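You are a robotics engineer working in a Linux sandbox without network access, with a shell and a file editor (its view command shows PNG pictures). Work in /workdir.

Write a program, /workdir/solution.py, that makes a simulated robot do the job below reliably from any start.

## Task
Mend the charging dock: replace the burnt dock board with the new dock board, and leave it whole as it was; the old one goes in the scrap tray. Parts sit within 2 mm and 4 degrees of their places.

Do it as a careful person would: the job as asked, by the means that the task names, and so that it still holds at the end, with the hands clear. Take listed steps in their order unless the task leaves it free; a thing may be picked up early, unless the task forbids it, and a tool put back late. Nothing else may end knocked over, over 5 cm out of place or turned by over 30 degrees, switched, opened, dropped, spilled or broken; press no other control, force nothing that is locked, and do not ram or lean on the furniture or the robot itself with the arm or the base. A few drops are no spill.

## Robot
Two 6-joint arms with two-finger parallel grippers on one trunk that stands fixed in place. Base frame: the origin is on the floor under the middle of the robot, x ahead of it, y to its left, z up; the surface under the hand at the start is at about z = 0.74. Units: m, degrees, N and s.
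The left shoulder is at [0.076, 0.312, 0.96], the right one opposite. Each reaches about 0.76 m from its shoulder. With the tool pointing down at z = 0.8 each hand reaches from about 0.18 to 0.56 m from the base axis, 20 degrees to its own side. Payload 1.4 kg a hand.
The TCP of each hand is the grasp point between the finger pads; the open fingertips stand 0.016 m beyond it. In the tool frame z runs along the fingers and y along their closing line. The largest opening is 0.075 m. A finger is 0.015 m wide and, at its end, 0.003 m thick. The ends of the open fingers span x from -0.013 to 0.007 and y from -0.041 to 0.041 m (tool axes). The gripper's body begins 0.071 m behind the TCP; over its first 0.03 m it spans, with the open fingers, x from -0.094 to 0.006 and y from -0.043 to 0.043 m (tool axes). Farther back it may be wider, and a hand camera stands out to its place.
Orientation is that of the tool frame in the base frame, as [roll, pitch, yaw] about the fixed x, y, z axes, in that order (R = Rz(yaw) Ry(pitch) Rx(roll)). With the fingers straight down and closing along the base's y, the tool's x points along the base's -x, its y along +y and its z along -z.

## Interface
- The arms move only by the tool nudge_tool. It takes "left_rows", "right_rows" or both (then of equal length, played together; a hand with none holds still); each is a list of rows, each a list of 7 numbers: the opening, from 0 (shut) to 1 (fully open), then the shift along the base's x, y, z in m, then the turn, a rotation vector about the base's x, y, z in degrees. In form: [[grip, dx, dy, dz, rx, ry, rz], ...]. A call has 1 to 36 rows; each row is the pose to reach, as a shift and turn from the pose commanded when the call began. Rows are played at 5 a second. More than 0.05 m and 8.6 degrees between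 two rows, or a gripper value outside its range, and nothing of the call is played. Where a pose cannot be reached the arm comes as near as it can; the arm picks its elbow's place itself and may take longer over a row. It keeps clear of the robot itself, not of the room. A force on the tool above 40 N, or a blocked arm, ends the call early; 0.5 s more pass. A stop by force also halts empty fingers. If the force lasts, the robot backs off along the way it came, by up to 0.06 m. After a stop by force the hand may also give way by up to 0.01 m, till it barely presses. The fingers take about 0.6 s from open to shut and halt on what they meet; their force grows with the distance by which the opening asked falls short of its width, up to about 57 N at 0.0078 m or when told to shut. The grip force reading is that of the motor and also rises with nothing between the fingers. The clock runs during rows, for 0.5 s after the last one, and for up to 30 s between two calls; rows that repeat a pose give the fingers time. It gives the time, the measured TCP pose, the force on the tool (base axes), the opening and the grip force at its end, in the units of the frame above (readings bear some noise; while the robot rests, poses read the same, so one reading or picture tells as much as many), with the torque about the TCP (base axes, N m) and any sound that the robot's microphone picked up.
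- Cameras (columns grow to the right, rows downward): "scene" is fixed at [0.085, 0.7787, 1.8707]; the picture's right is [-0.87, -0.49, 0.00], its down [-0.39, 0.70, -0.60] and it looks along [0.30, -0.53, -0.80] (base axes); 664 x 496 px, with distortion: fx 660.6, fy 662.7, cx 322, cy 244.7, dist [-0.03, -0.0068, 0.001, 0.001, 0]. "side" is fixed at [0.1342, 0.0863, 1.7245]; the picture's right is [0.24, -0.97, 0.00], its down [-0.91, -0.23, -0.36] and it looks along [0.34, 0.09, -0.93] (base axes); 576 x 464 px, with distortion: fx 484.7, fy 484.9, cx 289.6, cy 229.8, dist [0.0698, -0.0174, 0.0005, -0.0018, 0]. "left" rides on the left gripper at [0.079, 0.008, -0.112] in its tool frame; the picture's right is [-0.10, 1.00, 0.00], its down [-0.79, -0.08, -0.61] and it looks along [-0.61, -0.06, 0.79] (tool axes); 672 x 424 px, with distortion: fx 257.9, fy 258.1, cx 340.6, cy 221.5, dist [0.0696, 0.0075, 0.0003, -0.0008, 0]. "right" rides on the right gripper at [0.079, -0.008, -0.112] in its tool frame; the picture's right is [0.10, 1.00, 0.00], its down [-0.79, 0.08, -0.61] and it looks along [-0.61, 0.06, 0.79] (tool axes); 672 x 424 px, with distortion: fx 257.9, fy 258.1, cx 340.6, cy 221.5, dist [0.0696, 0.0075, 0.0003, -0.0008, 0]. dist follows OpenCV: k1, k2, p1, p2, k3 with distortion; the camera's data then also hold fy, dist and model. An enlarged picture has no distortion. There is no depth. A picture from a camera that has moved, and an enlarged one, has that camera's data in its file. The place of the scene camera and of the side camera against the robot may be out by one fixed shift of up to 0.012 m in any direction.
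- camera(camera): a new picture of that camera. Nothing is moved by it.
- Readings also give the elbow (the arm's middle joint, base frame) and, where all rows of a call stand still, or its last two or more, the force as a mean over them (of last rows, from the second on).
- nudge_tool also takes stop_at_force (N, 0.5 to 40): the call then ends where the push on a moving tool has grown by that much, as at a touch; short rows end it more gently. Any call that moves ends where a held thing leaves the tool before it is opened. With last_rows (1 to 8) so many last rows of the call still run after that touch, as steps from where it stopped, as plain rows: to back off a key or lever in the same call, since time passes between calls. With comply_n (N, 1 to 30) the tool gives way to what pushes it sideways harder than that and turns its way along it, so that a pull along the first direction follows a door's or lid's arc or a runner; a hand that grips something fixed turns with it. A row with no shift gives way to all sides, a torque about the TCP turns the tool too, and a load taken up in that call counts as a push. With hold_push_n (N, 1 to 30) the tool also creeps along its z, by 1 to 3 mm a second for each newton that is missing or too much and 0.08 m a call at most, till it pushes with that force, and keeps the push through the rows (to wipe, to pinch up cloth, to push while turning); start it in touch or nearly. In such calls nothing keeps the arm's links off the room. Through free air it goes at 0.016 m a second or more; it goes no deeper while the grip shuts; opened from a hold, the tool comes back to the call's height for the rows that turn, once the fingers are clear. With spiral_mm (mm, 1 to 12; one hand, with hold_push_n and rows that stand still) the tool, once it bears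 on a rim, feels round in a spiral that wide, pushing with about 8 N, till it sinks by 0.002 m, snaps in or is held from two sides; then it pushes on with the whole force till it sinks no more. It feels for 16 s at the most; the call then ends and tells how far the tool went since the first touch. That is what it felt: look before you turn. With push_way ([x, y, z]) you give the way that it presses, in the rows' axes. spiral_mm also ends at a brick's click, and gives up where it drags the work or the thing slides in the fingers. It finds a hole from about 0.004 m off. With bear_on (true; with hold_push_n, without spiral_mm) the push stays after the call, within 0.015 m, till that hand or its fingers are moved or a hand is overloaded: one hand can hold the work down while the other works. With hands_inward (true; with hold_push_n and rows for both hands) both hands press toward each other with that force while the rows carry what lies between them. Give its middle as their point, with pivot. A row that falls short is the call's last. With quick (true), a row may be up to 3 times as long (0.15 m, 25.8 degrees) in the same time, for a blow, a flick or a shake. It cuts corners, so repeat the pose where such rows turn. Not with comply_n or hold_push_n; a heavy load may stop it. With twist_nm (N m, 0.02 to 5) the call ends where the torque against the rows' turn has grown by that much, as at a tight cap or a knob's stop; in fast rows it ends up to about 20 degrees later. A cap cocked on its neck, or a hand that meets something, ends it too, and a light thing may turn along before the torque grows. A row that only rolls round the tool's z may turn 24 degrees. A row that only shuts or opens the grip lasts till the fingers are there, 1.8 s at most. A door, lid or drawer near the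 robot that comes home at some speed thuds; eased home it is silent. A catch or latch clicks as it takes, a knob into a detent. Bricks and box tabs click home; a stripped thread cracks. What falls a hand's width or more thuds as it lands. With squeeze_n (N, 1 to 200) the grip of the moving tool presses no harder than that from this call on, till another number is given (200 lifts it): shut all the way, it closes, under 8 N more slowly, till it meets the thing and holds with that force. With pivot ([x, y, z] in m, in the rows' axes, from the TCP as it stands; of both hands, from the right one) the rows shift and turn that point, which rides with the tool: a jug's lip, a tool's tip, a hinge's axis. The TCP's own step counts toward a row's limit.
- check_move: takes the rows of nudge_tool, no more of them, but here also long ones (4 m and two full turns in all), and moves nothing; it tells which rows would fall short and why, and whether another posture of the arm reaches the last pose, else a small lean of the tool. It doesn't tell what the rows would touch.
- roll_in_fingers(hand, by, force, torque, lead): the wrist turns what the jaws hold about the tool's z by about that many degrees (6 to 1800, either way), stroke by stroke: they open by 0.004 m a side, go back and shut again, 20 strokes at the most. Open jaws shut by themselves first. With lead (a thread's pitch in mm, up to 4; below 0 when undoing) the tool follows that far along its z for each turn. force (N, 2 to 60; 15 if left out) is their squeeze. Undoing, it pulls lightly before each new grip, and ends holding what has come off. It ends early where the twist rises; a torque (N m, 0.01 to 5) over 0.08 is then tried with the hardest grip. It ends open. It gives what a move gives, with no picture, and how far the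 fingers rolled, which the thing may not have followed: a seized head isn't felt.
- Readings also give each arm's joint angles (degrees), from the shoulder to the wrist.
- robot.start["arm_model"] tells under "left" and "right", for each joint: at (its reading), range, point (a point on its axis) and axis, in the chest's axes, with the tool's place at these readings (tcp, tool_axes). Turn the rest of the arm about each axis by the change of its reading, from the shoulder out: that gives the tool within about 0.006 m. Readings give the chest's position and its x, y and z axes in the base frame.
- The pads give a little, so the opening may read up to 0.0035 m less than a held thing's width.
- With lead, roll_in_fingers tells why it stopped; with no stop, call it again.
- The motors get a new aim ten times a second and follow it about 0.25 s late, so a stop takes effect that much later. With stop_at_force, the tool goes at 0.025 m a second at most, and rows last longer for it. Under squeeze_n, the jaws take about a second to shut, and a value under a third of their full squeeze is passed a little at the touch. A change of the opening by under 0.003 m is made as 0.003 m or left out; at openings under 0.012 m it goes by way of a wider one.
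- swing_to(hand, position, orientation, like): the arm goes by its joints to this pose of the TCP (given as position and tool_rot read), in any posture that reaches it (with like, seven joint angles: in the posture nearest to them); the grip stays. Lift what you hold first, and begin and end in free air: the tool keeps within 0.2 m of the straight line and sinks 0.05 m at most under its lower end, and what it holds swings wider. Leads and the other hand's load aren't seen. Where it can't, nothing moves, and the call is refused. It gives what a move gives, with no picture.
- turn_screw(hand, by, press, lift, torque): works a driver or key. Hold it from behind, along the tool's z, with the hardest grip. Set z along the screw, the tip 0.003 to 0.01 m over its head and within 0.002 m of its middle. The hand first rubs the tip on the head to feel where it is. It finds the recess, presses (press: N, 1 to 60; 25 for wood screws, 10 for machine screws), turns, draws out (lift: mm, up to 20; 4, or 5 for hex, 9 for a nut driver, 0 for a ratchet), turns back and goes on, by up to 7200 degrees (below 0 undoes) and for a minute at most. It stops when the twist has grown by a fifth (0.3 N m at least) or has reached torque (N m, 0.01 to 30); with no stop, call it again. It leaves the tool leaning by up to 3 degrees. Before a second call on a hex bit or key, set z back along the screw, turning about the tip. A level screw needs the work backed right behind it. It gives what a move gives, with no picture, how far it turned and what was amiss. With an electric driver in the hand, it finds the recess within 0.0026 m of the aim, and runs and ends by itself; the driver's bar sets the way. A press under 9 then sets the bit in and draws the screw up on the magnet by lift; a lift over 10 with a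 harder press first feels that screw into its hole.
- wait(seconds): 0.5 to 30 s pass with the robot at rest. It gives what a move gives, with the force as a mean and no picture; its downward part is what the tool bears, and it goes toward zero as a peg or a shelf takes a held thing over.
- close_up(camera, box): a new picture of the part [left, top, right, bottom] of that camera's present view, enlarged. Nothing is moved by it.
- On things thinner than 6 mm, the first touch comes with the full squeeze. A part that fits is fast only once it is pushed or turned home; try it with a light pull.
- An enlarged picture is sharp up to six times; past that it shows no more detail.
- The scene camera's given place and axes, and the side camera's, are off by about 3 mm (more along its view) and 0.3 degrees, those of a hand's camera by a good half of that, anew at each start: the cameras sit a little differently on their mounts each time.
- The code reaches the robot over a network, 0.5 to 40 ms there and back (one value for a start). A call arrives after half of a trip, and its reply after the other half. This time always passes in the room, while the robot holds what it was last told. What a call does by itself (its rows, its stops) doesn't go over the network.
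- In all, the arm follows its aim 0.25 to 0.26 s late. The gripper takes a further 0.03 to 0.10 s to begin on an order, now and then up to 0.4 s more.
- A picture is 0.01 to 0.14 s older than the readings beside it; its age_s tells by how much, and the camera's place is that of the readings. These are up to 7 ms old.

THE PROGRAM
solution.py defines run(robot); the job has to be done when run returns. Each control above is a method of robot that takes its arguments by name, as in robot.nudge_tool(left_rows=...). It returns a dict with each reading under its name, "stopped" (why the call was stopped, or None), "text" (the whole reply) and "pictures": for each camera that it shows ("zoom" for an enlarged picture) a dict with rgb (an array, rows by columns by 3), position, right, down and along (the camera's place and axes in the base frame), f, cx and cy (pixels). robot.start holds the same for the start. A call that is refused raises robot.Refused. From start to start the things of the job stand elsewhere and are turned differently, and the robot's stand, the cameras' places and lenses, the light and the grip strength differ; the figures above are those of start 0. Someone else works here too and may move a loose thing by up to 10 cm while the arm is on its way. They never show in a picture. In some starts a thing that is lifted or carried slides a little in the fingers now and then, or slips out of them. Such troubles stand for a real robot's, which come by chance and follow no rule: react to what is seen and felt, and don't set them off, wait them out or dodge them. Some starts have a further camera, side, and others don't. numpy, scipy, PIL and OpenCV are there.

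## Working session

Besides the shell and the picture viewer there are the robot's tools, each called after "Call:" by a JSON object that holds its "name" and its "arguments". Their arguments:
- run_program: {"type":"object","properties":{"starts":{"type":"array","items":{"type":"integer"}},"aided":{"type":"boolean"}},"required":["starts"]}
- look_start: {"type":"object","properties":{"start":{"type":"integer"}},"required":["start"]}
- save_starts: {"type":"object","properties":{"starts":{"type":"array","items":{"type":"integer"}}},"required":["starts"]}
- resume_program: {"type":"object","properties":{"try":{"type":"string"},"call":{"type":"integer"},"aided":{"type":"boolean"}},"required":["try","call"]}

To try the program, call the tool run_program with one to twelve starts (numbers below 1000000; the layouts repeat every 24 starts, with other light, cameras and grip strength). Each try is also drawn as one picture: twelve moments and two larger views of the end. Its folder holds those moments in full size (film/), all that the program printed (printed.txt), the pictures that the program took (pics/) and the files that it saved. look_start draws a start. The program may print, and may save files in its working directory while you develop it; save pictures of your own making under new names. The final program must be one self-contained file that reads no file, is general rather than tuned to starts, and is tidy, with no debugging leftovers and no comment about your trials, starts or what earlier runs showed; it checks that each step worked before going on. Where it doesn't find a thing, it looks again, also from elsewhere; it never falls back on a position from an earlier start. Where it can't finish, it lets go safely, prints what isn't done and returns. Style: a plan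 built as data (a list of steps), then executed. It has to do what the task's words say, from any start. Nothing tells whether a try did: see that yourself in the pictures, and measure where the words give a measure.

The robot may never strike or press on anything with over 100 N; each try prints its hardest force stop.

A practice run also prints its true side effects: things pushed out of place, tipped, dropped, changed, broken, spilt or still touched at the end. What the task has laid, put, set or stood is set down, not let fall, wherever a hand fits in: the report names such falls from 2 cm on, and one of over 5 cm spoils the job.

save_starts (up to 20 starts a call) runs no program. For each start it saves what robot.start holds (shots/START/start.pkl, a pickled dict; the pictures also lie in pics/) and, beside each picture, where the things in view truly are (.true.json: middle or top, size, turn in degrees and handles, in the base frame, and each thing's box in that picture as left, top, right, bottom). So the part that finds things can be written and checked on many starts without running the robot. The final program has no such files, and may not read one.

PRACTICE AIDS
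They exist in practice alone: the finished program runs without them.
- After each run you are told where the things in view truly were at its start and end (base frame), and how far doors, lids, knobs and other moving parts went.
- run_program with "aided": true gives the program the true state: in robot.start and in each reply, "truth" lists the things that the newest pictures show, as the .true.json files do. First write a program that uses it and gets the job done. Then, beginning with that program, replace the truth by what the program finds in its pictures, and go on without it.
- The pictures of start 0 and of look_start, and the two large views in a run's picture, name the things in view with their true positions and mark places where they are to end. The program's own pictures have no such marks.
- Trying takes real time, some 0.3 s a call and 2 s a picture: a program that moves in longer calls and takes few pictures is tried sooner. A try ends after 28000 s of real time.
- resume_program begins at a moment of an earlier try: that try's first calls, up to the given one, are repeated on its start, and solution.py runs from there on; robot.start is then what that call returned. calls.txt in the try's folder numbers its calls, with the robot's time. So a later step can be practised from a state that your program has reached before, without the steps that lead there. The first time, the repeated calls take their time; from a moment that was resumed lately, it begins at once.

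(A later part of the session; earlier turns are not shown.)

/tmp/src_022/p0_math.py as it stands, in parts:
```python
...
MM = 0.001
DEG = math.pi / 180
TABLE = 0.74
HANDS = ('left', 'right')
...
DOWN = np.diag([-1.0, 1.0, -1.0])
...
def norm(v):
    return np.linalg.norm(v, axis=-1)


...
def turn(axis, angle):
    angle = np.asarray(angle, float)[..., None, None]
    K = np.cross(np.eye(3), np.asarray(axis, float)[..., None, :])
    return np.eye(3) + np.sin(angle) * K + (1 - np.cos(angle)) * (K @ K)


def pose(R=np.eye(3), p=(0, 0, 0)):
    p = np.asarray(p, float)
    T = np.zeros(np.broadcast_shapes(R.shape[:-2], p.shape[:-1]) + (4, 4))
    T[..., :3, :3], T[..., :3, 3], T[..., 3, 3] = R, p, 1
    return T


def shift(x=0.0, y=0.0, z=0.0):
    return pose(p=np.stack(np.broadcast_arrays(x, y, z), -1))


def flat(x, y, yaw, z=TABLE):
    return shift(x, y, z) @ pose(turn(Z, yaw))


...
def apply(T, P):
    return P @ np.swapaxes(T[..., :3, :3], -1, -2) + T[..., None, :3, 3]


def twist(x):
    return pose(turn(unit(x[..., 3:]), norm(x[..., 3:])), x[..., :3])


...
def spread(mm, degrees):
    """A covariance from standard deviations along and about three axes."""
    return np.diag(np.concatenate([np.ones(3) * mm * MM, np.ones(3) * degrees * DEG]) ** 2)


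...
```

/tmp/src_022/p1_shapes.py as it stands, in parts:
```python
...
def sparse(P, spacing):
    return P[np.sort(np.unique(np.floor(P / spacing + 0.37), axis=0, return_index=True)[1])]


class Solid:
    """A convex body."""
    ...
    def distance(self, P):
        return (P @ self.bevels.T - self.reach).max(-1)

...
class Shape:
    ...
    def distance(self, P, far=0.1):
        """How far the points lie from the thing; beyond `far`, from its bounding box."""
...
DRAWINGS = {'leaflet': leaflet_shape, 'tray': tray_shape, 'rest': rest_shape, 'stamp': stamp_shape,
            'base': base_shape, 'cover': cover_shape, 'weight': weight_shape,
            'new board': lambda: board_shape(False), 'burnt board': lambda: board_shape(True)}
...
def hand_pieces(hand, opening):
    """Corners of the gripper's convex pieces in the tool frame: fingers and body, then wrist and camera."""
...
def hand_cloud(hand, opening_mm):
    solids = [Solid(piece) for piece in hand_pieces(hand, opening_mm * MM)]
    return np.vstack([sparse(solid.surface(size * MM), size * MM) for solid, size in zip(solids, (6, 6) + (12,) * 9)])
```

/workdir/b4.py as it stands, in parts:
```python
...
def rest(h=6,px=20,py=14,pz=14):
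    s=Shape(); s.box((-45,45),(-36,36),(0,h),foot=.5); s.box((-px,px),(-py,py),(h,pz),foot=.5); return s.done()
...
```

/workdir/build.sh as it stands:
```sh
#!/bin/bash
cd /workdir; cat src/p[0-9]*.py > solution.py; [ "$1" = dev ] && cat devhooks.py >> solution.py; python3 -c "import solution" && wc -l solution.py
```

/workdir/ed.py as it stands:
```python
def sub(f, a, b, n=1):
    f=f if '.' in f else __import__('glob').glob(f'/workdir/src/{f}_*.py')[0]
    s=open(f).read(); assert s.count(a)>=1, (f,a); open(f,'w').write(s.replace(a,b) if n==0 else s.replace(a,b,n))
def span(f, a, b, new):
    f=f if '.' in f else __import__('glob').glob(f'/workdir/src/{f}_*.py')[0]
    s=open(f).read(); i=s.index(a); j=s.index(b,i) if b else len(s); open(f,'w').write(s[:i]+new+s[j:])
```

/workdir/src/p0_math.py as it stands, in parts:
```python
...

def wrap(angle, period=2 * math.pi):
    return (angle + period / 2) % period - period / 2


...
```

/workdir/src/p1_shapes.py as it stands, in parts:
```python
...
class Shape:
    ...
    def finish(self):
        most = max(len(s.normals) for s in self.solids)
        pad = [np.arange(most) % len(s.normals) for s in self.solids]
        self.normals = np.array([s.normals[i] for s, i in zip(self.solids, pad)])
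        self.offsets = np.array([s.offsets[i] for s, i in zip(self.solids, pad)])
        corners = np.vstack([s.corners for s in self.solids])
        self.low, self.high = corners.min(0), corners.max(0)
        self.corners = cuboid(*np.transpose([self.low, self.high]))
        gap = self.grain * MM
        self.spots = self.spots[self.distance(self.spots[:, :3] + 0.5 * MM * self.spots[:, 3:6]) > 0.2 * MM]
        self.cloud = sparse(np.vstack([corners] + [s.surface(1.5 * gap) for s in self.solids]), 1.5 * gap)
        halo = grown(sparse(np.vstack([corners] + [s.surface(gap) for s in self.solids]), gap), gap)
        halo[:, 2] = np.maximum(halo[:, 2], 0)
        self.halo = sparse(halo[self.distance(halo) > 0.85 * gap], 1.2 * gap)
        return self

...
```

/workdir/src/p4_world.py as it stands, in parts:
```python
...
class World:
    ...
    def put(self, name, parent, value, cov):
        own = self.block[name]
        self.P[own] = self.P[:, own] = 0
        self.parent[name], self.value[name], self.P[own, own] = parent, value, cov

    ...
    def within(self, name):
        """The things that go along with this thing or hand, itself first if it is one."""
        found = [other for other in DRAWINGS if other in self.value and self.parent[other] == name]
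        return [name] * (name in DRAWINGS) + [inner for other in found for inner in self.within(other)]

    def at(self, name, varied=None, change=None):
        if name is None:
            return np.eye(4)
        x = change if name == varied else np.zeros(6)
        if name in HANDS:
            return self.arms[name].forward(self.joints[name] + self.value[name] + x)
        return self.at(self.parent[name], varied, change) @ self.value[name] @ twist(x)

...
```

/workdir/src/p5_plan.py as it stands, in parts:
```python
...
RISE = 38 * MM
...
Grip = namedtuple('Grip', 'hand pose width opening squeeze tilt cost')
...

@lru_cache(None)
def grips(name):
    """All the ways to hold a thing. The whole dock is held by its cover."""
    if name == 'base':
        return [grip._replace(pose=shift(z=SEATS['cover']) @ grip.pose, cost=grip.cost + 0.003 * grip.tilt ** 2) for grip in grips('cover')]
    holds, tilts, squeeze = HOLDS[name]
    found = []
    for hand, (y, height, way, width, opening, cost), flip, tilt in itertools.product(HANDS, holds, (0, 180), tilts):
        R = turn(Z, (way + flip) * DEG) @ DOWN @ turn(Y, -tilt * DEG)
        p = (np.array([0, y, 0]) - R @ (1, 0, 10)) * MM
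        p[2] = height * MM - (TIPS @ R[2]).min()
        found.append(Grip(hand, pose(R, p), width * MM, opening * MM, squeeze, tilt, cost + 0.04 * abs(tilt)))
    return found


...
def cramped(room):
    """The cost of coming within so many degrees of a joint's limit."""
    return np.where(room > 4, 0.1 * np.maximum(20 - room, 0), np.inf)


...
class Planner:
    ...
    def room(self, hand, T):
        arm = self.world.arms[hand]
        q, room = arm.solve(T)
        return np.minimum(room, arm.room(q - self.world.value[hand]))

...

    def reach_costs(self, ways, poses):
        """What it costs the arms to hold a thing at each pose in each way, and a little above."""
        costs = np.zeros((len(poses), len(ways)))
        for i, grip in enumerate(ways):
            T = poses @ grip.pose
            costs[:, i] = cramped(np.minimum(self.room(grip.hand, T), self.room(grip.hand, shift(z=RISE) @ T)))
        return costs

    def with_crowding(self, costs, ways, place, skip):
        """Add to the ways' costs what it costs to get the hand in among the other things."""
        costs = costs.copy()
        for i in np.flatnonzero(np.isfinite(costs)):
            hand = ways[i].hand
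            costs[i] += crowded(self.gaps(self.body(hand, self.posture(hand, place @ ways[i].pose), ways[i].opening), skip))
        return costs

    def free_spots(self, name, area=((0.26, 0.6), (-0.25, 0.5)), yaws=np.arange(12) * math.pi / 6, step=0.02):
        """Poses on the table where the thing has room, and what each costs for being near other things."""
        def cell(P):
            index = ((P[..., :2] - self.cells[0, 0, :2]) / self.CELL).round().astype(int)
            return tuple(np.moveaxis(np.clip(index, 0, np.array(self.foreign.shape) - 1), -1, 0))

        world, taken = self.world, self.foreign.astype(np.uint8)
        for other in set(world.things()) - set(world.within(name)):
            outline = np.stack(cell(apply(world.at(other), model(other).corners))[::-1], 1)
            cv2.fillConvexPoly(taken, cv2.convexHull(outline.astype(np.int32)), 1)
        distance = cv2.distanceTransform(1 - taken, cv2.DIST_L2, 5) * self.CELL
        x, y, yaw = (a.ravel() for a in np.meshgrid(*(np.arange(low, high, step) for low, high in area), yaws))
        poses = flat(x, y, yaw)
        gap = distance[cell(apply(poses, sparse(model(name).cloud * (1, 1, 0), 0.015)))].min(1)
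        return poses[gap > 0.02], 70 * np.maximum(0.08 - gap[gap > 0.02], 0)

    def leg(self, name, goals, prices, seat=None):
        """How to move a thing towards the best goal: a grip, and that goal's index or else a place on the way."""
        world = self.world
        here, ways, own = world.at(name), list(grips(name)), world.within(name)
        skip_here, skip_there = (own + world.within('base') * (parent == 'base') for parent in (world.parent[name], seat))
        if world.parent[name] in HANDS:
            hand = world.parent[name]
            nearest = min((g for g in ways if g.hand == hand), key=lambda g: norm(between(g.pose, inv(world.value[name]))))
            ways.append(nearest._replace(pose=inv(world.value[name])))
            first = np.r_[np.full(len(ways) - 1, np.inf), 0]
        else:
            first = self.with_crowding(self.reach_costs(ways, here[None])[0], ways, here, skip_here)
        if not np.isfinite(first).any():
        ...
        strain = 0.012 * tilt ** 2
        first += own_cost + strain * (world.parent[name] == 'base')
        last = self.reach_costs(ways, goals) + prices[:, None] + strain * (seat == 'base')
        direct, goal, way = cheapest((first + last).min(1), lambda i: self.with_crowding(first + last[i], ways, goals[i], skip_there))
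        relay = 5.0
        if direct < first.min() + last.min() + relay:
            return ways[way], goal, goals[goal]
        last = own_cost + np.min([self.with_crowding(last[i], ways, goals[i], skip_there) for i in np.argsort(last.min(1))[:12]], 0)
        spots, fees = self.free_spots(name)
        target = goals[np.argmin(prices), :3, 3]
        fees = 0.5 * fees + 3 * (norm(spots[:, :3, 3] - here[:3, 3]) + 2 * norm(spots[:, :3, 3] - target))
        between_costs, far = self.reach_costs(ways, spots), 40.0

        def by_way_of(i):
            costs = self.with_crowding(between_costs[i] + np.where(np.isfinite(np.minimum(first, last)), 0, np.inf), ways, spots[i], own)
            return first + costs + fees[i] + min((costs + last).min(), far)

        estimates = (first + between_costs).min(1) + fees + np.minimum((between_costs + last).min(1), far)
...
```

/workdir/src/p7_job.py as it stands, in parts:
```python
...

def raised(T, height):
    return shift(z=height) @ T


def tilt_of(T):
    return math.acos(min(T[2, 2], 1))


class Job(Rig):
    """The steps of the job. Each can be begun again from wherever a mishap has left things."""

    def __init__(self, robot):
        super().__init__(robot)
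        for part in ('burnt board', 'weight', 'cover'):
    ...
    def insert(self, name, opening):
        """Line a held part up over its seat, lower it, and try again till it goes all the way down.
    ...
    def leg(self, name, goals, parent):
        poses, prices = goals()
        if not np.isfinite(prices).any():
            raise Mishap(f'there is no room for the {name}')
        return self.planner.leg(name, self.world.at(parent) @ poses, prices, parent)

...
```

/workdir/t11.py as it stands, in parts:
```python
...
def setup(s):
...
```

```bash
cd /workdir && for r in 024_start32 024_start39 023_start51; do echo == $r; grep -B6 -A12 "left the tool.*\[\]" runs/$r/printed.txt | cut -c1-230; done; grep -l "left the tool" runs/*/printed.txt
```

```text
== 024_start32
  see#96 c270 right weight ok q0.80 s1.00 c0.93 inn [-0.4 -0.2 -0.4  0.   0.1  0. ] sd [1.6 2.3 0.8 0.7 0.5 0.4] (261,-249,-0.1 y120.2 t0.0) err [14.6  3.8 -0.1] 1.2 tt0 
  settle c272 right (261,-249,35.1 y120.3 t err [-0.2  0.7 -0.6] 0.2 F[-2.2, -0.6, 0.8] e[-0.2 -0.2  0.   0.   0.  -0.1]
  see#97 c273 right weight ok q0.76 s1.00 c0.91 inn [ 0.  -0.   0.   0.  -0.1  0. ] sd [1.6 2.2 0.8 0.6 0.4 0.4] (261,-249,-0.1 y120.2 t0.0) err [14.6  3.8 -0.1] 1.2 tt0 
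  settle c274 right (260,-250,17.9 y120.2 t err [-0.9  0.2  0.2] 0.4 F[-0.5, 0.2, 1.1] e[-0.1 -0.1  0.2 -0.5 -0.  -0.1]
  see#98 c275 right weight ok q0.75 s1.00 c0.87 inn [-0.7 -0.2 -0.3 -0.  -0.1 -0.2] sd [1.3 1.8 0.7 0.5 0.4 0.4] (260,-249,-0.1 y120.2 t0.0) err [14.4  3.7 -0.1] 1.2 tt0 
  fingers c276 right (0.0, 200) -> 41.5 53.0N
   !! 277 nudge_tool stopped in row 3 (right hand): the held thing left the tool; the commanded pose is now the measured one []
While trying to seat the weight: a move was stopped (stopped in row 3 (right hand): the held thing left the tool; the commanded pose is now the measured one)
While trying to seat the weight: the weight has slipped out
  fingers c280 right (0.075,) -> 74.8 0.0N
  see#99 c281 right weight ok q0.83 s1.00 c0.94 inn [ 1.4  4.9 -8.1  0.2  0.1  0.8] sd [10.  10.7  4.4 10.  10.  14.1] (260,-249,1.4 y120.9 t0.1) err [15.4  4.8  1.4] 0.9 tt0 
  travel c282 right (250,-332,228.0 y-155.3 t179.2) err [ 0.2 -2.1 -2. ]
  leg weight right tilt 0 w42 goal 0 (375,-138,11.4 y-163.7 t0.0) t388
  fingers c285 right (0.06,) -> 59.8 0.0N
  travel c286 right (261,-249,74.9 y120.6 t179.8) err [ 0.4  1.3 -2.3]
  see#102 c287 right weight ok q0.79 s1.00 c0.93 inn [ 0.  -0.9 -0.3 -0.  -0.1  0. ] sd [6.3 8.7 2.5 1.8 1.3 1.3] (260,-249,1.4 y120.9 t0.1) err [15.5  4.8  1.4] 0.9 tt0 
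  settle c289 right (261,-250,56.3 y120.7 t err [-0.3  0.2 -0.8] 0.4 F[0.3, 0.2, 0.0] e[-0.2 -0.2  0.   0.  -0.2 -0.4]
  see#103 c290 right weight ok q0.78 s1.00 c0.93 inn [-0.4  0.2 -0.1  0.  -0.   0.1] sd [1.8 2.5 0.9 0.8 0.5 0.4] (261,-249,1.3 y120.9 t0.1) err [15.5  4.5  1.3] 0.9 tt0 
  settle c291 right (261,-251,36.6 y120.8 t err [ 0.4 -0.3 -0.5] 0.1 F[-1.3, -0.2, 1.1] e[ 0.1 -0.2  0.1  0.1  0.1  0.1]
== 024_start39
  fingers c166 right (0.0, 35) -> 9.4 32.0N
  settle c168 right (453,70,33.9 y-29.3 t err [-1.2 -0.2 -2.5] 0.0 F[-1.8, -1.3, 0.2] e[-0.1  0.2 -1.1  0.8  0.  -0. ]
  settle c170 right (454,72,49.8 y-29.3 t err [-0.1  2.   1.4] 0.3 F[2.1, 2.1, -0.8] e[-0.1 -0.1  0.4 -0.1  0.  -0. ]
  settle c172 right (455,69,66.4 y-29.4 t err [ 0.8 -0.8  2. ] 0.1 F[-2.5, -3.1, -0.7] e[ 0.1  0.   0.3 -0.4  0.   0. ]
  see#61 c173 right burnt board ok q0.59 s0.70 c0.61 inn [-0.1 -1.3  0.5  0.2 -0.6  0.1] sd [2.  2.1 1.9 2.3 2.3 2.4] (460,72,44.9 y-29.2 t0.6) err [-8.6  4.7 -0.8] 1.8 tt0 [ 1.2 -1.3 40.5  0.3 -0.5 -0.1]
  leg burnt board right tilt -12 w10 goal 1 (515,-218,4.0 y102.2 t0.0) t259
   !! 174 nudge_tool stopped in row 19 (right hand): the held thing left the tool; the commanded pose is now the measured one []
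While trying to put the burnt board in the scrap tray: a move was stopped (stopped in row 19 (right hand): the held thing left the tool; the commanded pose is now the measured one)
While trying to put the burnt board in the scrap tray: the burnt board has slipped out
  fingers c177 right (0.075,) -> 74.6 0.1N
  see#62 c178 right burnt board ok q0.47 s1.00 c0.84 inn [-16.5  -3.4 -15.9  -0.   -0.1   7.1] sd [12.1 11.5  5.6 10.1 10.1 14.1] (494,-41,7.9 y-107.6 t0.8) err [-6.3 -1.6  8.2] 1.4 tt0 
  travel c179 right (252,-329,231.6 y-155.0 t179.9) err [2.1 1.  1.6]
  leg burnt board right tilt 8 w16 goal 14 (515,-218,4.0 y-62.8 t0.0) t276
  fingers c182 right (0.032,) -> 32.0 0.2N
  travel c183 right (492,-39,92.8 y162.4 t171.4) err [ 2.8 -0.5  1.2]
  see#65 c184 right burnt board ok q0.61 s1.00 c0.79 inn [-1.1 -3.6 -1.8 -0.6 -0.7  0.2] sd [8.1 7.9 4.6 1.5 1.5 1.3] (494,-40,7.9 y-107.4 t0.9) err [-5.8 -0.6  8.2] 1.6 tt0 
  settle c186 right (491,-36,72.3 y162.6 t err [0.8 1.1 0.6] 0.1 F[-2.9, -0.2, 0.6] e[ 0.  -0.5  1.1 -0.5  0.   0. ]
  see#66 c187 right burnt board ok q0.66 s1.00 c0.79 inn [-0.   0.2 -0.5  0.2  0.2 -0. ] sd [2.4 2.3 1.5 0.5 0.6 0.5] (494,-40,7.9 y-107.5 t0.9) err [-6.2 -0.9  8.2] 1.5 tt0 
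  settle c189 right (490,-37,52.0 y162.8 t err [0.2 1.  0.3] 0.2 F[1.1, 0.6, -0.1] e[ 0.  -0.2  0.4 -0.1  0.   0.1]
== 023_start51
STEP set the cover aside c99 t174
  settle c102 left (379,-39,75.0 y-134.3 t err [-0.1  0.8 -1.8] 0.6 F[0.0, -0.4, -0.5] e[ 0.  -0.5  0.5 -0.5  0.  -0.2]
  settle c104 left (379,-40,90.5 y-134.5 t err [0.3 0.2 1.7] 0.1 F[-0.5, 1.0, -0.3] e[ 0.   0.2  0.  -0.1  0.   0. ]
  settle c105 left (379,-40,103.3 y-134.6 t err [-0.4 -0.2 -1.5] 0.1 F[0.5, -0.6, -0.8] e[ 0.  -0.1 -0.3  0.3  0.1  0.1]
  see#43 c106 left cover ok q0.70 s0.91 c0.83 inn [-0.6  0.  -0.3  0.4  0.1 -0.1] sd [2.1 2.1 2.1 2.8 2.8 2.8] (371,-48,53.2 y-44.7 t0.5) err [-3.2  0.   1.1] 0.3 tt1 [ 0.   1.5 43.   0.5  0.2  0. ]
  leg cover left tilt 0 w56 goal 2101 (460,250,0.0 y-30.0 t0.0) t184
   !! 107 nudge_tool stopped in row 6 (left hand): the held thing left the tool; the commanded pose is now the measured one []
While trying to set the cover aside: a move was stopped (stopped in row 6 (left hand): the held thing left the tool; the commanded pose is now the measured one)
  fingers c109 left (0.075,) -> 75.0 0.1N
  see#44 c110 left cover ok q0.70 s0.79 c0.73 inn [ -8.2 -32.7   0.5  -0.3  -0.1  -2.3] sd [12.7 11.7  5.6 10.1 10.1 14.1] (455,-17,-0.2 y-42.9 t1.5) err [10.4  5.1 -0.4] 0.1 tt0 
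  travel c112 left (249,331,228.1 y155.1 t179.6) err [-0.9  1.3 -1.9]
STEP set the weight aside c112 t195
  leg weight right tilt 0 w42 goal 431 (360,-210,0.0 y-30.0 t0.0) t200
  fingers c115 right (0.06,) -> 60.2 0.0N
  travel c116 right (372,-48,85.8 y135.2 t179.8) err [-0.3  0.1 -1.4]
  see#47 c117 right base ok q0.67 s1.00 c0.91 inn [-1.5  0.5  1.8  0.2  0.3  0.2] sd [ 7.5 11.   4.9  1.9  1.5  2.1] (371,-47,0.0 y-44.8 t0.0) err [-1.8  1.7  0.2] 0.2 tt0 
  see#47 c117 right weight ok q0.79 s0.94 c0.86 inn [-0.3 -0.1  0.8  0.   0.2  0.1] sd [0.8 0.7 0.5 0.4 0.4 1. ] (371,-47,11.5 y-44.8 t0.1) err [-1.9  1.6  0.5] 0.2 tt0 [-0.  -0.1  0.1  0.   0.1  0. ]
  settle c119 right (371,-48,66.8 y135.3 t err [-0.6  0.4 -0.4] 0.1 F[0.1, 0.0, -0.1] e[-0.1  0.  -0.1  0.   0.  -0. ]
  see#48 c120 right base ok q0.63 s1.00 c0.91 inn [ 1.9 -0.4 -0.1 -0.2 -0.1 -0.2] sd [1.4 2.  0.9 0.4 0.4 0.4] (371,-47,0.0 y-44.8 t0.0) err [-1.6  1.8  0.2] 0.2 tt0 
runs/021_start0/printed.txt
runs/021_start11/printed.txt
runs/022_start31/printed.txt
runs/022_start36/printed.txt
runs/023_start51/printed.txt
runs/024_start32/printed.txt
runs/024_start39/printed.txt
runs/024_start50/printed.txt
```

```bash
cd /workdir && for r in 021_start0 021_start11 022_start31 022_start36; do echo == $r; grep -B4 -A6 "left the tool.*\[\]" runs/$r/printed.txt | cut -c1-200; done
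```

```text
== 021_start0
  settle c229 left (339,250,17.1 y150.1 t err [-1.  -0.1 -0.6] 0.2 F[0.6, -0.3, 0.1] e[-0.1  0.1 -0.4  0.3  0.   0. ]
  see#83 c230 left weight ok q0.67 s1.00 c0.90 inn [ 0.3 -0.9 -0.   0.1  0.1 -0.1] sd [1.7 1.1 0.7 0.5 0.4 0.3] (339,250,-0.1 y-29.7 t0.0) err [-8.6  4.2 -0.1] 0.3 tt0 
  fingers c231 left (0.0, 200) -> 41.6 57.0N
  settle c232 left (340,251,27.6 y150.2 t err [ 1.2 -0.1  0.9] 0.1 F[0.2, 0.2, -2.6] e[ 0.   0.1  0.2 -0.2  0.   0. ]
   !! 233 nudge_tool stopped in row 2 (left hand): the held thing left the tool; the commanded pose is now the measured one []
While trying to seat the weight: a move was stopped (stopped in row 2 (left hand): the held thing left the tool; the commanded pose is now the measured one)
  fingers c235 left (0.075,) -> 75.0 0.1N
  see#84 c236 left weight ok q0.75 s1.00 c0.94 inn [-0.1  1.4 -0.7  0.2 -0.2  0.4] sd [10.3  9.7  4.3 10.  10.  14. ] (342,250,-0.7 y-29.2 t0.3) err [-7.4  4.4 -0.7] 0.8 tt0 
  travel c237 left (247,330,226.6 y154.9 t179.4) err [-2.9  0.3 -3.4]
  leg weight left tilt 0 w42 goal 0 (358,-41,11.4 y-51.0 t0.0) t363
  fingers c240 left (0.06,) -> 60.0 0.0N
== 021_start11
  settle c227 left (446,-31,45.7 y-120.2 t err [-0.7 -0.7  0.2] 0.2 F[0.1, -0.3, -0.1] e[ 0.   0.4 -0.7  0.5  0.1  0. ]
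  settle c229 left (446,-30,62.5 y-120.2 t err [-0.3  0.6  1.1] 0.0 F[-0.8, 0.1, -0.7] e[ 0.   0.  -0.3  0.   0.   0. ]
  see#78 c230 left new board ok q0.77 s0.66 c0.65 inn [-0.1  0.7  0.2  0.4 -0.4  0.1] sd [1.8 1.9 1.8 2.3 2.3 2.3] (442,-29,39.3 y59.9 t0.5) err [10.4  4.2  0.6] -0.1 tt0 
  leg new board left tilt 0 w10 goal 0 (444,149,4.4 y-69.0 t0.0) t357
   !! 231 nudge_tool stopped in row 14 (left hand): the held thing left the tool; the commanded pose is now the measured one []
While trying to seat the new board: a move was stopped (stopped in row 14 (left hand): the held thing left the tool; the commanded pose is now the measured one)
  fingers c233 left (0.075,) -> 75.1 0.0N
  see#79 c234 left new board ok q0.56 s1.00 c0.79 inn [ -4.6 -15.5   2.7   0.5  -1.   11.7] sd [12.3 12.1  5.5 10.1 10.1 14.1] (488,46,1.1 y10.8 t1.6) err [11.4 14.2  1.4] -0.2 tt0 
  travel c235 left (248,329,232.3 y154.8 t179.6) err [-1.6 -1.4  2.3]
  leg new board left tilt 8 w10 goal 0 (444,149,4.4 y-69.0 t0.0) t369
  fingers c238 left (0.026000000000000002,) -> 26.4 0.0N
--
  see#98 c288 left weight ok q0.75 s1.00 c0.89 inn [ 0.8 -0.  -0.1 -0.   0.3 -0.1] sd [1.2 1.7 0.7 0.5 0.4 0.3] (358,412,-0.1 y-59.1 t0.0) err [ 6.5  9.8 -0.1] -0.1 tt0 
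  settle c289 left (359,411,17.1 y120.9 t err [ 0.2 -0.4 -0.6] 0.1 F[0.7, -0.2, 0.0] e[ 0.  -0.1  0.   0.1  0.   0. ]
  see#99 c290 left weight ok q0.69 s1.00 c0.86 inn [ 1.2 -0.  -0.1 -0.   0.1 -0.2] sd [1.1 1.8 0.7 0.5 0.3 0.3] (359,412,-0.1 y-59.1 t0.0) err [ 6.5  9.7 -0.1] -0.1 tt0 
  fingers c291 left (0.0, 200) -> 41.8 52.6N
   !! 292 nudge_tool stopped in row 4 (left hand): the held thing left the tool; the commanded pose is now the measured one []
While trying to seat the weight: a move was stopped (stopped in row 4 (left hand): the held thing left the tool; the commanded pose is now the measured one)
  fingers c294 left (0.075,) -> 75.1 0.1N
  see#100 c295 left weight ok q0.77 s1.00 c0.93 inn [-2.5 -5.2 -0.1  0.2 -0.2  0.4] sd [ 9.7 10.2  4.3 10.  10.  14. ] (357,413,0.1 y-58.8 t0.4) err [ 6.4 10.6  0.1] 0.2 tt0 
  travel c296 left (246,329,223.8 y155.0 t179.6) err [-3.6 -0.7 -6.2]
  leg weight left tilt 0 w42 goal 0 (443,149,11.4 y-68.9 t0.0) t430
  fingers c299 left (0.06,) -> 60.0 0.1N
--
  settle c311 left (357,411,39.1 y121.3 t err [ 0.2 -0.7  0.2] 0.3 F[0.2, -0.1, -2.3] e[ 0.  -0.1  0.2 -0.3  0.3  0. ]
  settle c312 left (358,413,55.4 y121.1 t err [0.7 1.3 0.4] 0.4 F[0.2, -0.2, -1.8] e[ 0.   0.   0.   0.2 -0.3  0.1]
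  see#107 c313 left weight ok q0.69 s0.82 c0.74 inn [-0.1 -1.1  0.4  0.   0.1  0.2] sd [1.7 1.8 1.7 2.3 2.2 2.2] (358,413,38.6 y-58.6 t0.5) err [ 5.8 10.9  0.6] 0.4 tt0 
  leg weight left tilt 0 w42 goal 0 (443,149,11.4 y-68.8 t0.0) t444
   !! 314 nudge_tool stopped in row 7 (left hand): the held thing left the tool; the commanded pose is now the measured one []
While trying to seat the weight: a move was stopped (stopped in row 7 (left hand): the held thing left the tool; the commanded pose is now the measured one)
  fingers c316 left (0.075,) -> 74.8 0.1N
  see#108 c317 left weight ok q0.76 s0.93 c0.85 inn [-34.4  17.4  -9.2  -0.6  -1.6   1. ] sd [11.2 11.9  4.9 10.1 10.1 14.1] (371,323,1.1 y-61.8 t3.0) err [11.6 -0.7  1.1] 0.2 tt0 
  travel c318 left (246,331,223.1 y154.9 t179.0) err [-3.6  1.3 -6.9]
  leg weight left tilt 0 w42 goal 0 (443,148,11.4 y-68.9 t0.0) t453
  fingers c321 left (0.06,) -> 59.7 0.0N
== 022_start31
  see#78 c217 left new board ok q0.61 s0.93 c0.70 inn [ 0.3 -1.  -0.4  0.3 -0.1 -0. ] sd [1.8 1.8 1.8 2.2 2.2 2.3] (700,326,38.5 y83.7 t8.0) err [ 7.7 -2.7 -2.3] 0.7 tt8 
  leg new board left tilt 45 w16 goal None (320,410,0.0 y60.0 t0.0) t410
  travel c219 left (318,411,52.9 y150.1 t134.2) err [ 0.2 -0.7  2.5]
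  see#79 c220 left new board ok q0.65 s0.93 c0.55 inn [-0.  -0.2 -0.  -0.   0.1  0. ] sd [2.  2.  2.  2.5 2.5 2.5] (320,409,27.4 y60.1 t0.3) err [ 1.4 -9.7 -7.3] 0.1 tt2 
   !! 221 nudge_tool stopped in row 4 (left hand): the held thing left the tool; the commanded pose is now the measured one []
While trying to seat the new board: a move was stopped (stopped in row 4 (left hand): the held thing left the tool; the commanded pose is now the measured one)
  settle c222 left (316,411,69.0 y150.2 t err [-1.1  0.8 -0.5] 0.1 F[0.4, -0.7, -1.5] e[ 0.3 -0.1  0.  -0.2  0.   0.4]
  leg new board left tilt 45 w16 goal None (320,410,0.0 y60.0 t0.0) t425
  travel c225 left (316,410,50.1 y150.2 t134.4) err [-1.5 -1.6 -0.4]
  see#82 c226 left new board ok q0.64 s0.73 c0.64 inn [ -0.4   0.5 -13.2   1.6   0.9  -0.3] sd [2.  2.  2.  2.5 2.5 2.5] (318,408,11.3 y59.7 t1.8) err [  1.4 -10.8  -7.4] -0.3 tt0 
  settle c227 left (316,411,43.9 y149.5 t err [-0.3 -0.2 -0.7] 0.2 F[0.6, -0.2, -0.7] e[-0.  -0.1  0.  -0.  -0.1  0. ]
== 022_start36
  settle c142 left (429,165,90.7 y-151.6 t err [1.1 0.1 0.9] 0.7 F[-1.1, -0.1, 0.1] e[ 0.   0.4 -0.5  0.7  0.2  0. ]
  settle c143 left (427,164,105.5 y-151.9 t err [-0.4 -0.2 -0.3] 0.2 F[-0.4, -0.7, -1.5] e[-0.1 -0.  -0.  -0.  -0.1  0.1]
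  see#52 c144 left cover ok q0.74 s0.90 c0.82 inn [-1.3 12.7 -0.3  0.2 -0.  -1.5] sd [4.1 4.1 4.1 5.7 5.7 5.7] (419,160,54.1 y-61.7 t0.2) err [ 0.1 -2.1 -0.1] -1.7 tt0 [-0.9 12.8 43.9  0.2 -0.  -1.6]
  leg cover left tilt 0 w56 goal 2090 (320,330,0.0 y-60.0 t0.0) t297
   !! 145 nudge_tool stopped in row 15 (left hand): the held thing left the tool; the commanded pose is now the measured one []
While trying to set the cover aside: a move was stopped (stopped in row 15 (left hand): the held thing left the tool; the commanded pose is now the measured one)
  fingers c147 left (0.075,) -> 74.9 0.1N
  see#53 c148 left cover ok q0.53 s0.78 c0.60 inn [ 24.7 -52.3   0.8  -0.6  -0.5  -0.5] sd [11.8 12.7  5.  10.1 10.1 14.1] (265,205,8.3 y-61.1 t0.6) err [-6.4  4.9  8.2] -2.1 tt0 
  travel c149 left (249,328,229.3 y155.2 t179.9) err [-1.5 -2.4 -0.7]
STEP set the weight aside c149 t307
  leg weight left tilt 0 w42 goal 2394 (360,350,0.0 y-60.0 t0.0) t311
--
  settle c323 left (361,351,40.1 y120.0 t err [-1.1  0.5  0.7] 0.1 F[-0.4, -0.3, -2.2] e[-0.   0.3 -0.3  0.1 -0.1  0. ]
  settle c324 left (362,351,55.3 y120.2 t err [ 0.   0.3 -0.2] 0.5 F[1.2, -0.2, -3.0] e[ 0.   0.3 -0.4  0.6  0.  -0.2]
  see#111 c325 left weight ok q0.66 s0.84 c0.77 inn [ 0.2  0.  -0.5  0.2 -0.3  0.2] sd [1.7 1.8 1.7 2.3 2.2 2.2] (362,351,37.3 y-59.7 t0.8) err [ 0.7 -4.6  0.3] -1.7 tt0 
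  leg weight left tilt 0 w42 goal 0 (418,154,11.4 y-61.1 t0.0) t554
   !! 326 nudge_tool stopped in row 3 (left hand): the held thing left the tool; the commanded pose is now the measured one []
While trying to seat the weight: a move was stopped (stopped in row 3 (left hand): the held thing left the tool; the commanded pose is now the measured one)
  fingers c328 left (0.075,) -> 74.9 0.1N
  see#112 c329 left weight ok q0.82 s1.00 c0.94 inn [-10.5  -1.6  -1.1   0.3  -0.9   0. ] sd [10.5 11.1  4.5 10.  10.  14.1] (363,350,-0.8 y-60.0 t1.3) err [ 2.8 -5.8 -0.8] -2.0 tt0 
  travel c330 left (247,329,224.8 y154.8 t179.4) err [-2.5 -1.4 -5.2]
  leg weight left tilt 0 w42 goal 0 (418,153,11.4 y-61.2 t0.0) t563
  fingers c333 left (0.06,) -> 60.0 0.1N
```

```bash
cd /workdir && cp -r src /tmp/src_024 && cat ed.py && cat t11.py && cat > /tmp/e4.py <<'EOF'
import sys; sys.path.insert(0,'/workdir')
from ed import *
sub('p0', '''def wrap(angle''', '''def tilt_of(T):
    return math.acos(np.clip(T[2, 2], -1, 1))


def raised(T, height):
    return shift(z=height) @ T


def wrap(angle''')
sub('p7', '''def raised(T, height):
    return shift(z=height) @ T


def tilt_of(T):
    return math.acos(min(T[2, 2], 1))


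''', '')
sub('p1', '''        corners = np.vstack([s.corners for s in self.solids])
        self.low''', '''        corners = np.vstack([s.corners for s in self.solids])
        self.hull = Solid(corners).corners
        self.low''')
sub('p1', '''

@lru_cache(None)
def model(name):
    return DRAWINGS[name]()
''', '''# How far (degrees, about its x and y) a part may have tipped over when it lies at rest.
TIPPED = {'cover': ((-106, 0), (124, 0), (0, 120), (0, -120)),
          **dict.fromkeys(('new board', 'burnt board'), ((117, 0), (-129, 0), (0, 130), (0, -130)))}


@lru_cache(None)
def model(name):
    return DRAWINGS[name]()


def attitude(name, degrees):
    """The pose of a thing that is tipped so far about its x and y, and touches level ground round the origin."""
    R = twist(np.r_[0, 0, 0, degrees, 0] * DEG)[:3, :3]
    P = model(name).hull @ R.T
    return pose(R, -np.r_[(P.min(0) + P.max(0))[:2] / 2, P[:, 2].min()])
''')
sub('p5', '''

@lru_cache(None)
def grips(name):''', '''# Where a part that has tipped over is held (mm): the point between the pads, closing direction, width, opening, squeeze (N).
BOARD_EDGES = [((0, a, 0.8), 90, 56, 74, 18) for a in (-10, 10)] + [((a, 0, 0.8), 0, 40, 58, 18) for a in (-12, 12)]
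SIDE_HOLDS = {'cover': [((0, 9.4, z), way, width, opening, 200) for z in (34, 44) for way, width, opening in ((90, 55.6, 75), (0, 10.2, 28))],
              'new board': BOARD_EDGES, 'burnt board': BOARD_EDGES}


@lru_cache(None)
def grips(name):''')
sub('p5', '''@lru_cache(None)
def pulls():''', '''@lru_cache(None)
def side_grips(name):
    """The ways to hold a part that has tipped over."""
    found = []
    for hand, (point, way, width, opening, squeeze), flip, tilt in itertools.product(HANDS, SIDE_HOLDS[name], (0, 180), range(60, 301, 6)):
        R = turn(Z, (way + flip) * DEG) @ DOWN @ turn(Y, -tilt * DEG)
        T = pose(R, (point - R @ (1, 0, 11)) * MM)
        if abs(tilt - 180) > 50 and model(name).distance(apply(T, hand_cloud(hand, opening))).min() > 4 * MM:
            found.append(Grip(hand, T, width * MM, opening * MM, squeeze, 0, 0))
    return found


@lru_cache(None)
def pulls():''')
span('p5', '''    def reach_costs(self''', '''    def with_crowding''', '''    def reach_costs(self, ways, poses):
        """What it costs the arms to hold a thing at each pose in each way, and a little above."""
        costs = np.full((len(poses), len(ways)), np.inf)
        for i, grip in enumerate(ways):
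            T, corners = poses @ grip.pose, np.vstack(hand_pieces(grip.hand, grip.opening))
            clear = (T[:, 2, :3] @ corners.T + T[:, 2, 3:] - TABLE + 0.08 * corners[:, 2]).min(1) > 0
            T = T[clear]
            costs[clear, i] = cramped(np.minimum(self.room(grip.hand, T), self.room(grip.hand, raised(T, RISE))))
        return costs

''')
sub('p5', '''yaws=np.arange(12) * math.pi / 6, step=0.02):''', '''yaws=np.arange(12) * math.pi / 6, step=0.02, tipped=(0, 0)):''')
sub('p5', '''        poses = flat(x, y, yaw)
        gap = distance[cell(apply(poses, sparse(model(name).cloud * (1, 1, 0), 0.015)))].min(1)
        return poses[gap > 0.02], 70 * np.maximum(0.08 - gap[gap > 0.02], 0)
''', '''        poses, lying = flat(x, y, yaw), attitude(name, tipped)
        gap = distance[cell(apply(poses, sparse(apply(lying, model(name).cloud) * (1, 1, 0), 0.015)))].min(1)
        return poses[gap > 0.02] @ lying, 70 * np.maximum(0.08 - gap[gap > 0.02], 0)

    def tipping(self, name):
        """How a part has tipped over, as it lies or as it was picked up; (0, 0) if it has not."""
        world = self.world
        up = -world.value[name][2, :3] if world.parent[name] in HANDS else world.at(name)[2, :3]
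        if up[2] > math.cos(53 * DEG):
            return 0, 0
        return max(TIPPED.get(name, [(0, 0)]), key=lambda degrees: attitude(name, degrees)[2, :3] @ up)

    def righted(self, name):
        """Poses on the table from which a tipped part settles on its foot, and their costs."""
        poses, prices = [], []
        for share in (0, 0.1, 0.2, 0.3):
            spots, fees = self.free_spots(name, step=0.04, tipped=share * np.array(self.tipping(name)))
            poses.append(spots)
            prices.append(fees + 20 * share + 7 * norm(spots[:, :3, 3] - self.world.at(name)[:3, 3]))
        return np.concatenate(poses), np.concatenate(prices)
''')
sub('p5', '''        here, ways, own = world.at(name), list(grips(name)), world.within(name)
''', '''        here, own, tipped = world.at(name), world.within(name), self.tipping(name)
        ways = list(side_grips(name) if any(tipped) else grips(name))
''')
sub('p5', '''        spots, fees = self.free_spots(name)
        target''', '''        spots, fees = self.free_spots(name, tipped=tipped)
        target''')
EOF
python3 /tmp/e4.py && ./build.sh
```

```text
def sub(f, a, b, n=1):
    f=f if '.' in f else __import__('glob').glob(f'/workdir/src/{f}_*.py')[0]
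    s=open(f).read(); assert s.count(a)>=1, (f,a); open(f,'w').write(s.replace(a,b) if n==0 else s.replace(a,b,n))
def span(f, a, b, new):
    f=f if '.' in f else __import__('glob').glob(f'/workdir/src/{f}_*.py')[0]
    s=open(f).read(); i=s.index(a); j=s.index(b,i) if b else len(s); open(f,'w').write(s[:i]+new+s[j:])
import pickle,time,glob,json,sys
for f in sorted(glob.glob('src/p[0-5]*.py')): exec(open(f).read())
np.set_printoptions(precision=3,suppress=True,linewidth=200)
NAMES={'base':'dock base','new board':'new dock board','tray':'scrap tray','rest':'board rest','stamp':'rubber stamp','leaflet':'leaflet'}
def setup(s):
  st=pickle.load(open(f'shots/{s}/start.pkl','rb')); w=World(st); truth={}
  for f in glob.glob(f'shots/{s}/pics/*.true.json'):
      d=json.load(open(f))
      for t in (d if isinstance(d,list) else d['things']): truth[t['name']]=t
  for p in ('burnt board','weight','cover'): w.put(p,'base',shift(z=SEATS[p]),spread(.5,.5))
  for n,k in NAMES.items():
      if k in truth: w.put(n,None,flat(*truth[k]['centre'][:2],truth[k]['yaw']*DEG,truth[k]['centre'][2]-.014 if n=='new board' else TABLE),spread(1,1))
  best=[]
  for cam in ('side','scene'):
      pic=Picture(st['pictures'][cam]); w.mask_robot(pic,cam)
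      best+=sweep(pic,w.at(cam+' camera'),Figure(w.members('leaflet')),((.65,1.0),(-.4,.5)),np.radians([-110,-100,-90,-80,-70]))
  sc,T=max(best,key=lambda b:b[0]); w.put('leaflet',None,T,spread(1,1)); print(s,'leaf',round(sc,2),P(T),truth.get('leaflet',{}).get('centre'),truth.get('leaflet',{}).get('yaw'))
  return w
def P(T): return f'({T[0,3]:.2f},{T[1,3]:.2f},{heading(T)/DEG:.0f})'
if __name__=='__main__':
  t=time.time(); print(len(pulls()),time.time()-t)
  for s in map(int,sys.argv[1:]):
    w=setup(s); pl=Planner(w); t=time.time(); docks,costs=pl.work_places(); i=costs.argmin()
    c,way=pl.best_pull(docks[i],pl.pull_estimates(docks[i:i+1])[0])
    line=f'{s} {P(docks[0])} {costs[0]:.1f} -> {P(docks[i])} {costs[i]:.1f} pull {c:.1f} {way.grip.hand[0]}{way.grip.tilt} n{len(costs)} {time.time()-t:.0f}s'
    def go(name,goals,prices,seat=None):
        global line
        line+=f' |{name[:5]}'; t=time.time()
        for k in range(4):
            try: g,i,T=pl.leg(name,goals,prices,seat)
            except Mishap as e: line+=str(e); return
            line+=f' {g.hand[0]}{g.tilt}'+(P(T) if seat is None or i is None else '')
            if i is not None and seat: w.put(name,seat,inv(w.at(seat))@T,spread(1,1))
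            else: w.put(name,None,T,spread(1,1))
            if i is not None: break
        if time.time()-t>3: line+=f' {time.time()-t:.0f}s'
    home=w.at('base')
    if costs[0]>costs[i]+2: go('base',docks[1:],costs[1:])
    for n in ('cover','weight'):
        sp,pr=pl.free_spots(n); go(n,sp,pr+remoteness(sp,w.at(n)))
    g=w.at('tray')@flat(0,0,np.arange(12)*math.pi/6,4*MM); go('burnt board',g,np.zeros(12),'tray')
    for n in ('new board','weight','cover'): go(n,(w.at('base')@shift(z=SEATS[n]))[None],np.zeros(1),'base')
    go('base',home[None],np.zeros(1))
    print(line,flush=True)
1953 solution.py
```

```bash
cd /workdir && cat > t24.py <<'EOF'
from t11 import *
rng=np.random.default_rng(int(sys.argv[1]))
print([len(side_grips(n)) for n in ('cover','new board')])
for s in (2,7):
    w=setup(s); pl=Planner(w)
    for name in ('cover','new board'):
      for deg in TIPPED[name][:3]:
        for rep in range(3):
            w.put(name,None,flat(0,0,0),spread(1,1))
            sp,pr=pl.free_spots(name,((0.3,0.55),(-0.2,0.3)),np.arange(36)*10*DEG,tipped=deg); T=sp[rng.integers(len(sp))]
            w.put(name,None,T,spread(1,1)); line=f'{name} {deg} {P(T)} '; t=time.time()
            for k in range(4):
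                try: g,i,G=pl.leg(name,*pl.righted(name))
                except Mishap as e: line+=str(e); break
                a,b=w.at(name)@g.pose,G@g.pose
                line+=f' | {g.hand[0]} w{g.width*1000:.0f} lean {180-tilt_of(a)/DEG:.0f}->{180-tilt_of(b)/DEG:.0f} {P(G)} tilt {tilt_of(G)/DEG:.0f}'
                w.put(name,None,G,spread(1,1))
                if i is not None: break
            print(line,f'{time.time()-t:.0f}s',flush=True)
      w.value.pop(name)
EOF
python3 t24.py 0
```

```text
[172, 384]
2 leaf 0.92 (0.73,0.10,-81) [0.727, 0.097, 0.873] -83.0
cover (-106, 0) (0.30,0.22,-40)  | l w56 lean 34->61 (0.30,0.19,180) tilt 11 1s
cover (-106, 0) (0.40,0.15,-60)  | l w56 lean 10->64 (0.30,0.20,180) tilt 32 3s
cover (-106, 0) (0.31,-0.02,150)  | r w56 lean 46->49 (0.30,-0.13,30) tilt 11 1s
cover (124, 0) (0.30,-0.13,110)  | r w56 lean 22->65 (0.30,-0.14,180) tilt 37 1s
cover (124, 0) (0.40,-0.13,-110)  | r w56 lean 52->47 (0.34,-0.13,180) tilt 25 1s
cover (124, 0) (0.38,-0.21,-130)  | r w56 lean 52->47 (0.34,-0.17,180) tilt 25 1s
cover (0, 120) (0.32,-0.18,180)  | r w10 lean 12->72 (0.33,-0.21,-30) tilt 36 1s
cover (0, 120) (0.32,-0.18,90)  | r w10 lean 42->66 (0.34,-0.17,90) tilt 12 1s
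cover (0, 120) (0.29,-0.16,-130)  | l w10 lean 48->60 (0.30,-0.17,-60) tilt 12 1s
new board (117, 0) (0.35,0.20,-50)  | l w56 lean 51->31 (0.34,0.19,0) tilt 35 1s
new board (117, 0) (0.53,0.14,120)  | l w56 lean 9->9 (0.38,0.18,150) tilt 117 | l w56 lean 33->49 (0.38,0.19,120) tilt 35 6s
new board (117, 0) (0.38,0.25,-10)  | l w56 lean 33->49 (0.34,0.23,30) tilt 35 1s
new board (-129, 0) (0.40,0.09,150)  | l w56 lean 3->3 (0.34,0.18,0) tilt 129 | l w56 lean 39->51 (0.34,0.19,180) tilt 39 4s
new board (-129, 0) (0.44,0.14,-50)  | l w56 lean 15->15 (0.37,0.19,-90) tilt 129 | l w56 lean 15->15 (0.35,0.19,-90) tilt 129 | l w56 lean 15->15 (0.35,0.19,-90) tilt 129 | l w56 lean 15->15 (0.35,0.19,-90) tilt 129 12s
new board (-129, 0) (0.31,0.28,-80)  | l w56 lean 39->51 (0.34,0.27,-150) tilt 39 3s
new board (0, 130) (0.32,0.18,-90)  | l w40 lean 52->39 (0.30,0.19,-120) tilt 39 1s
new board (0, 130) (0.52,0.14,20)  | l w40 lean 52->39 (0.34,0.19,-90) tilt 39 2s
new board (0, 130) (0.40,0.12,50)  | r w40 lean 52->39 (0.30,-0.09,120) tilt 39 2s
7 leaf 0.85 (0.86,0.16,-90) None None
cover (-106, 0) (0.47,0.00,160)  | r w56 lean 46->49 (0.38,-0.09,-120) tilt 11 1s
cover (-106, 0) (0.39,0.28,-150)  | l w56 lean 10->64 (0.37,0.28,-150) tilt 32 3s
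cover (-106, 0) (0.35,-0.08,150)  | r w56 lean 46->49 (0.34,-0.09,30) tilt 11 1s
cover (124, 0) (0.30,0.20,-170)  | l w56 lean 52->47 (0.26,0.23,180) tilt 25 1s
cover (124, 0) (0.28,0.01,130)  | l w56 lean 34->53 (0.38,-0.09,-30) tilt 37 2s
cover (124, 0) (0.29,-0.22,140)  | l w56 lean 34->65 (0.30,-0.21,30) tilt 25 1s
cover (0, 120) (0.43,-0.08,-50)  | r w10 lean 42->66 (0.38,-0.09,90) tilt 12 1s
cover (0, 120) (0.41,0.20,-120)  | l w10 lean 42->66 (0.38,0.31,60) tilt 12 1s
cover (0, 120) (0.50,-0.01,140) no hand can get at the cover 0s
new board (117, 0) (0.43,-0.20,120)  | r w56 lean 3->3 (0.41,-0.21,60) tilt 117 | r w56 lean 9->9 (0.41,-0.21,60) tilt 117 | r w56 lean 9->9 (0.41,-0.21,60) tilt 117 | r w56 lean 9->9 (0.41,-0.21,60) tilt 117 13s
new board (117, 0) (0.44,0.17,-20)  | r w56 lean 45->37 (0.38,-0.05,60) tilt 35 4s
new board (117, 0) (0.48,0.13,-10)  | r w56 lean 51->31 (0.38,-0.05,60) tilt 35 4s
new board (-129, 0) (0.33,0.22,-80)  | l w56 lean 21->21 (0.34,0.22,0) tilt 129 | l w56 lean 39->51 (0.34,0.23,-150) tilt 39 5s
new board (-129, 0) (0.47,-0.14,-70)  | r w56 lean 3->3 (0.42,-0.14,-30) tilt 129 | l w56 lean 39->51 (0.42,-0.13,-90) tilt 39 6s
new board (-129, 0) (0.30,-0.15,160)  | r w56 lean 3->3 (0.30,-0.16,180) tilt 129 | r w56 lean 39->51 (0.30,-0.17,0) tilt 39 4s
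new board (0, 130) (0.42,0.22,-150)  | l w40 lean 10->10 (0.38,0.27,-90) tilt 130 | l w40 lean 40->51 (0.38,0.27,60) tilt 39 4s
new board (0, 130) (0.38,-0.20,90)  | r w40 lean 52->39 (0.38,-0.21,-60) tilt 39 1s
new board (0, 130) (0.54,0.00,60)  | r w40 lean 52->39 (0.38,-0.05,120) tilt 39 1s
```

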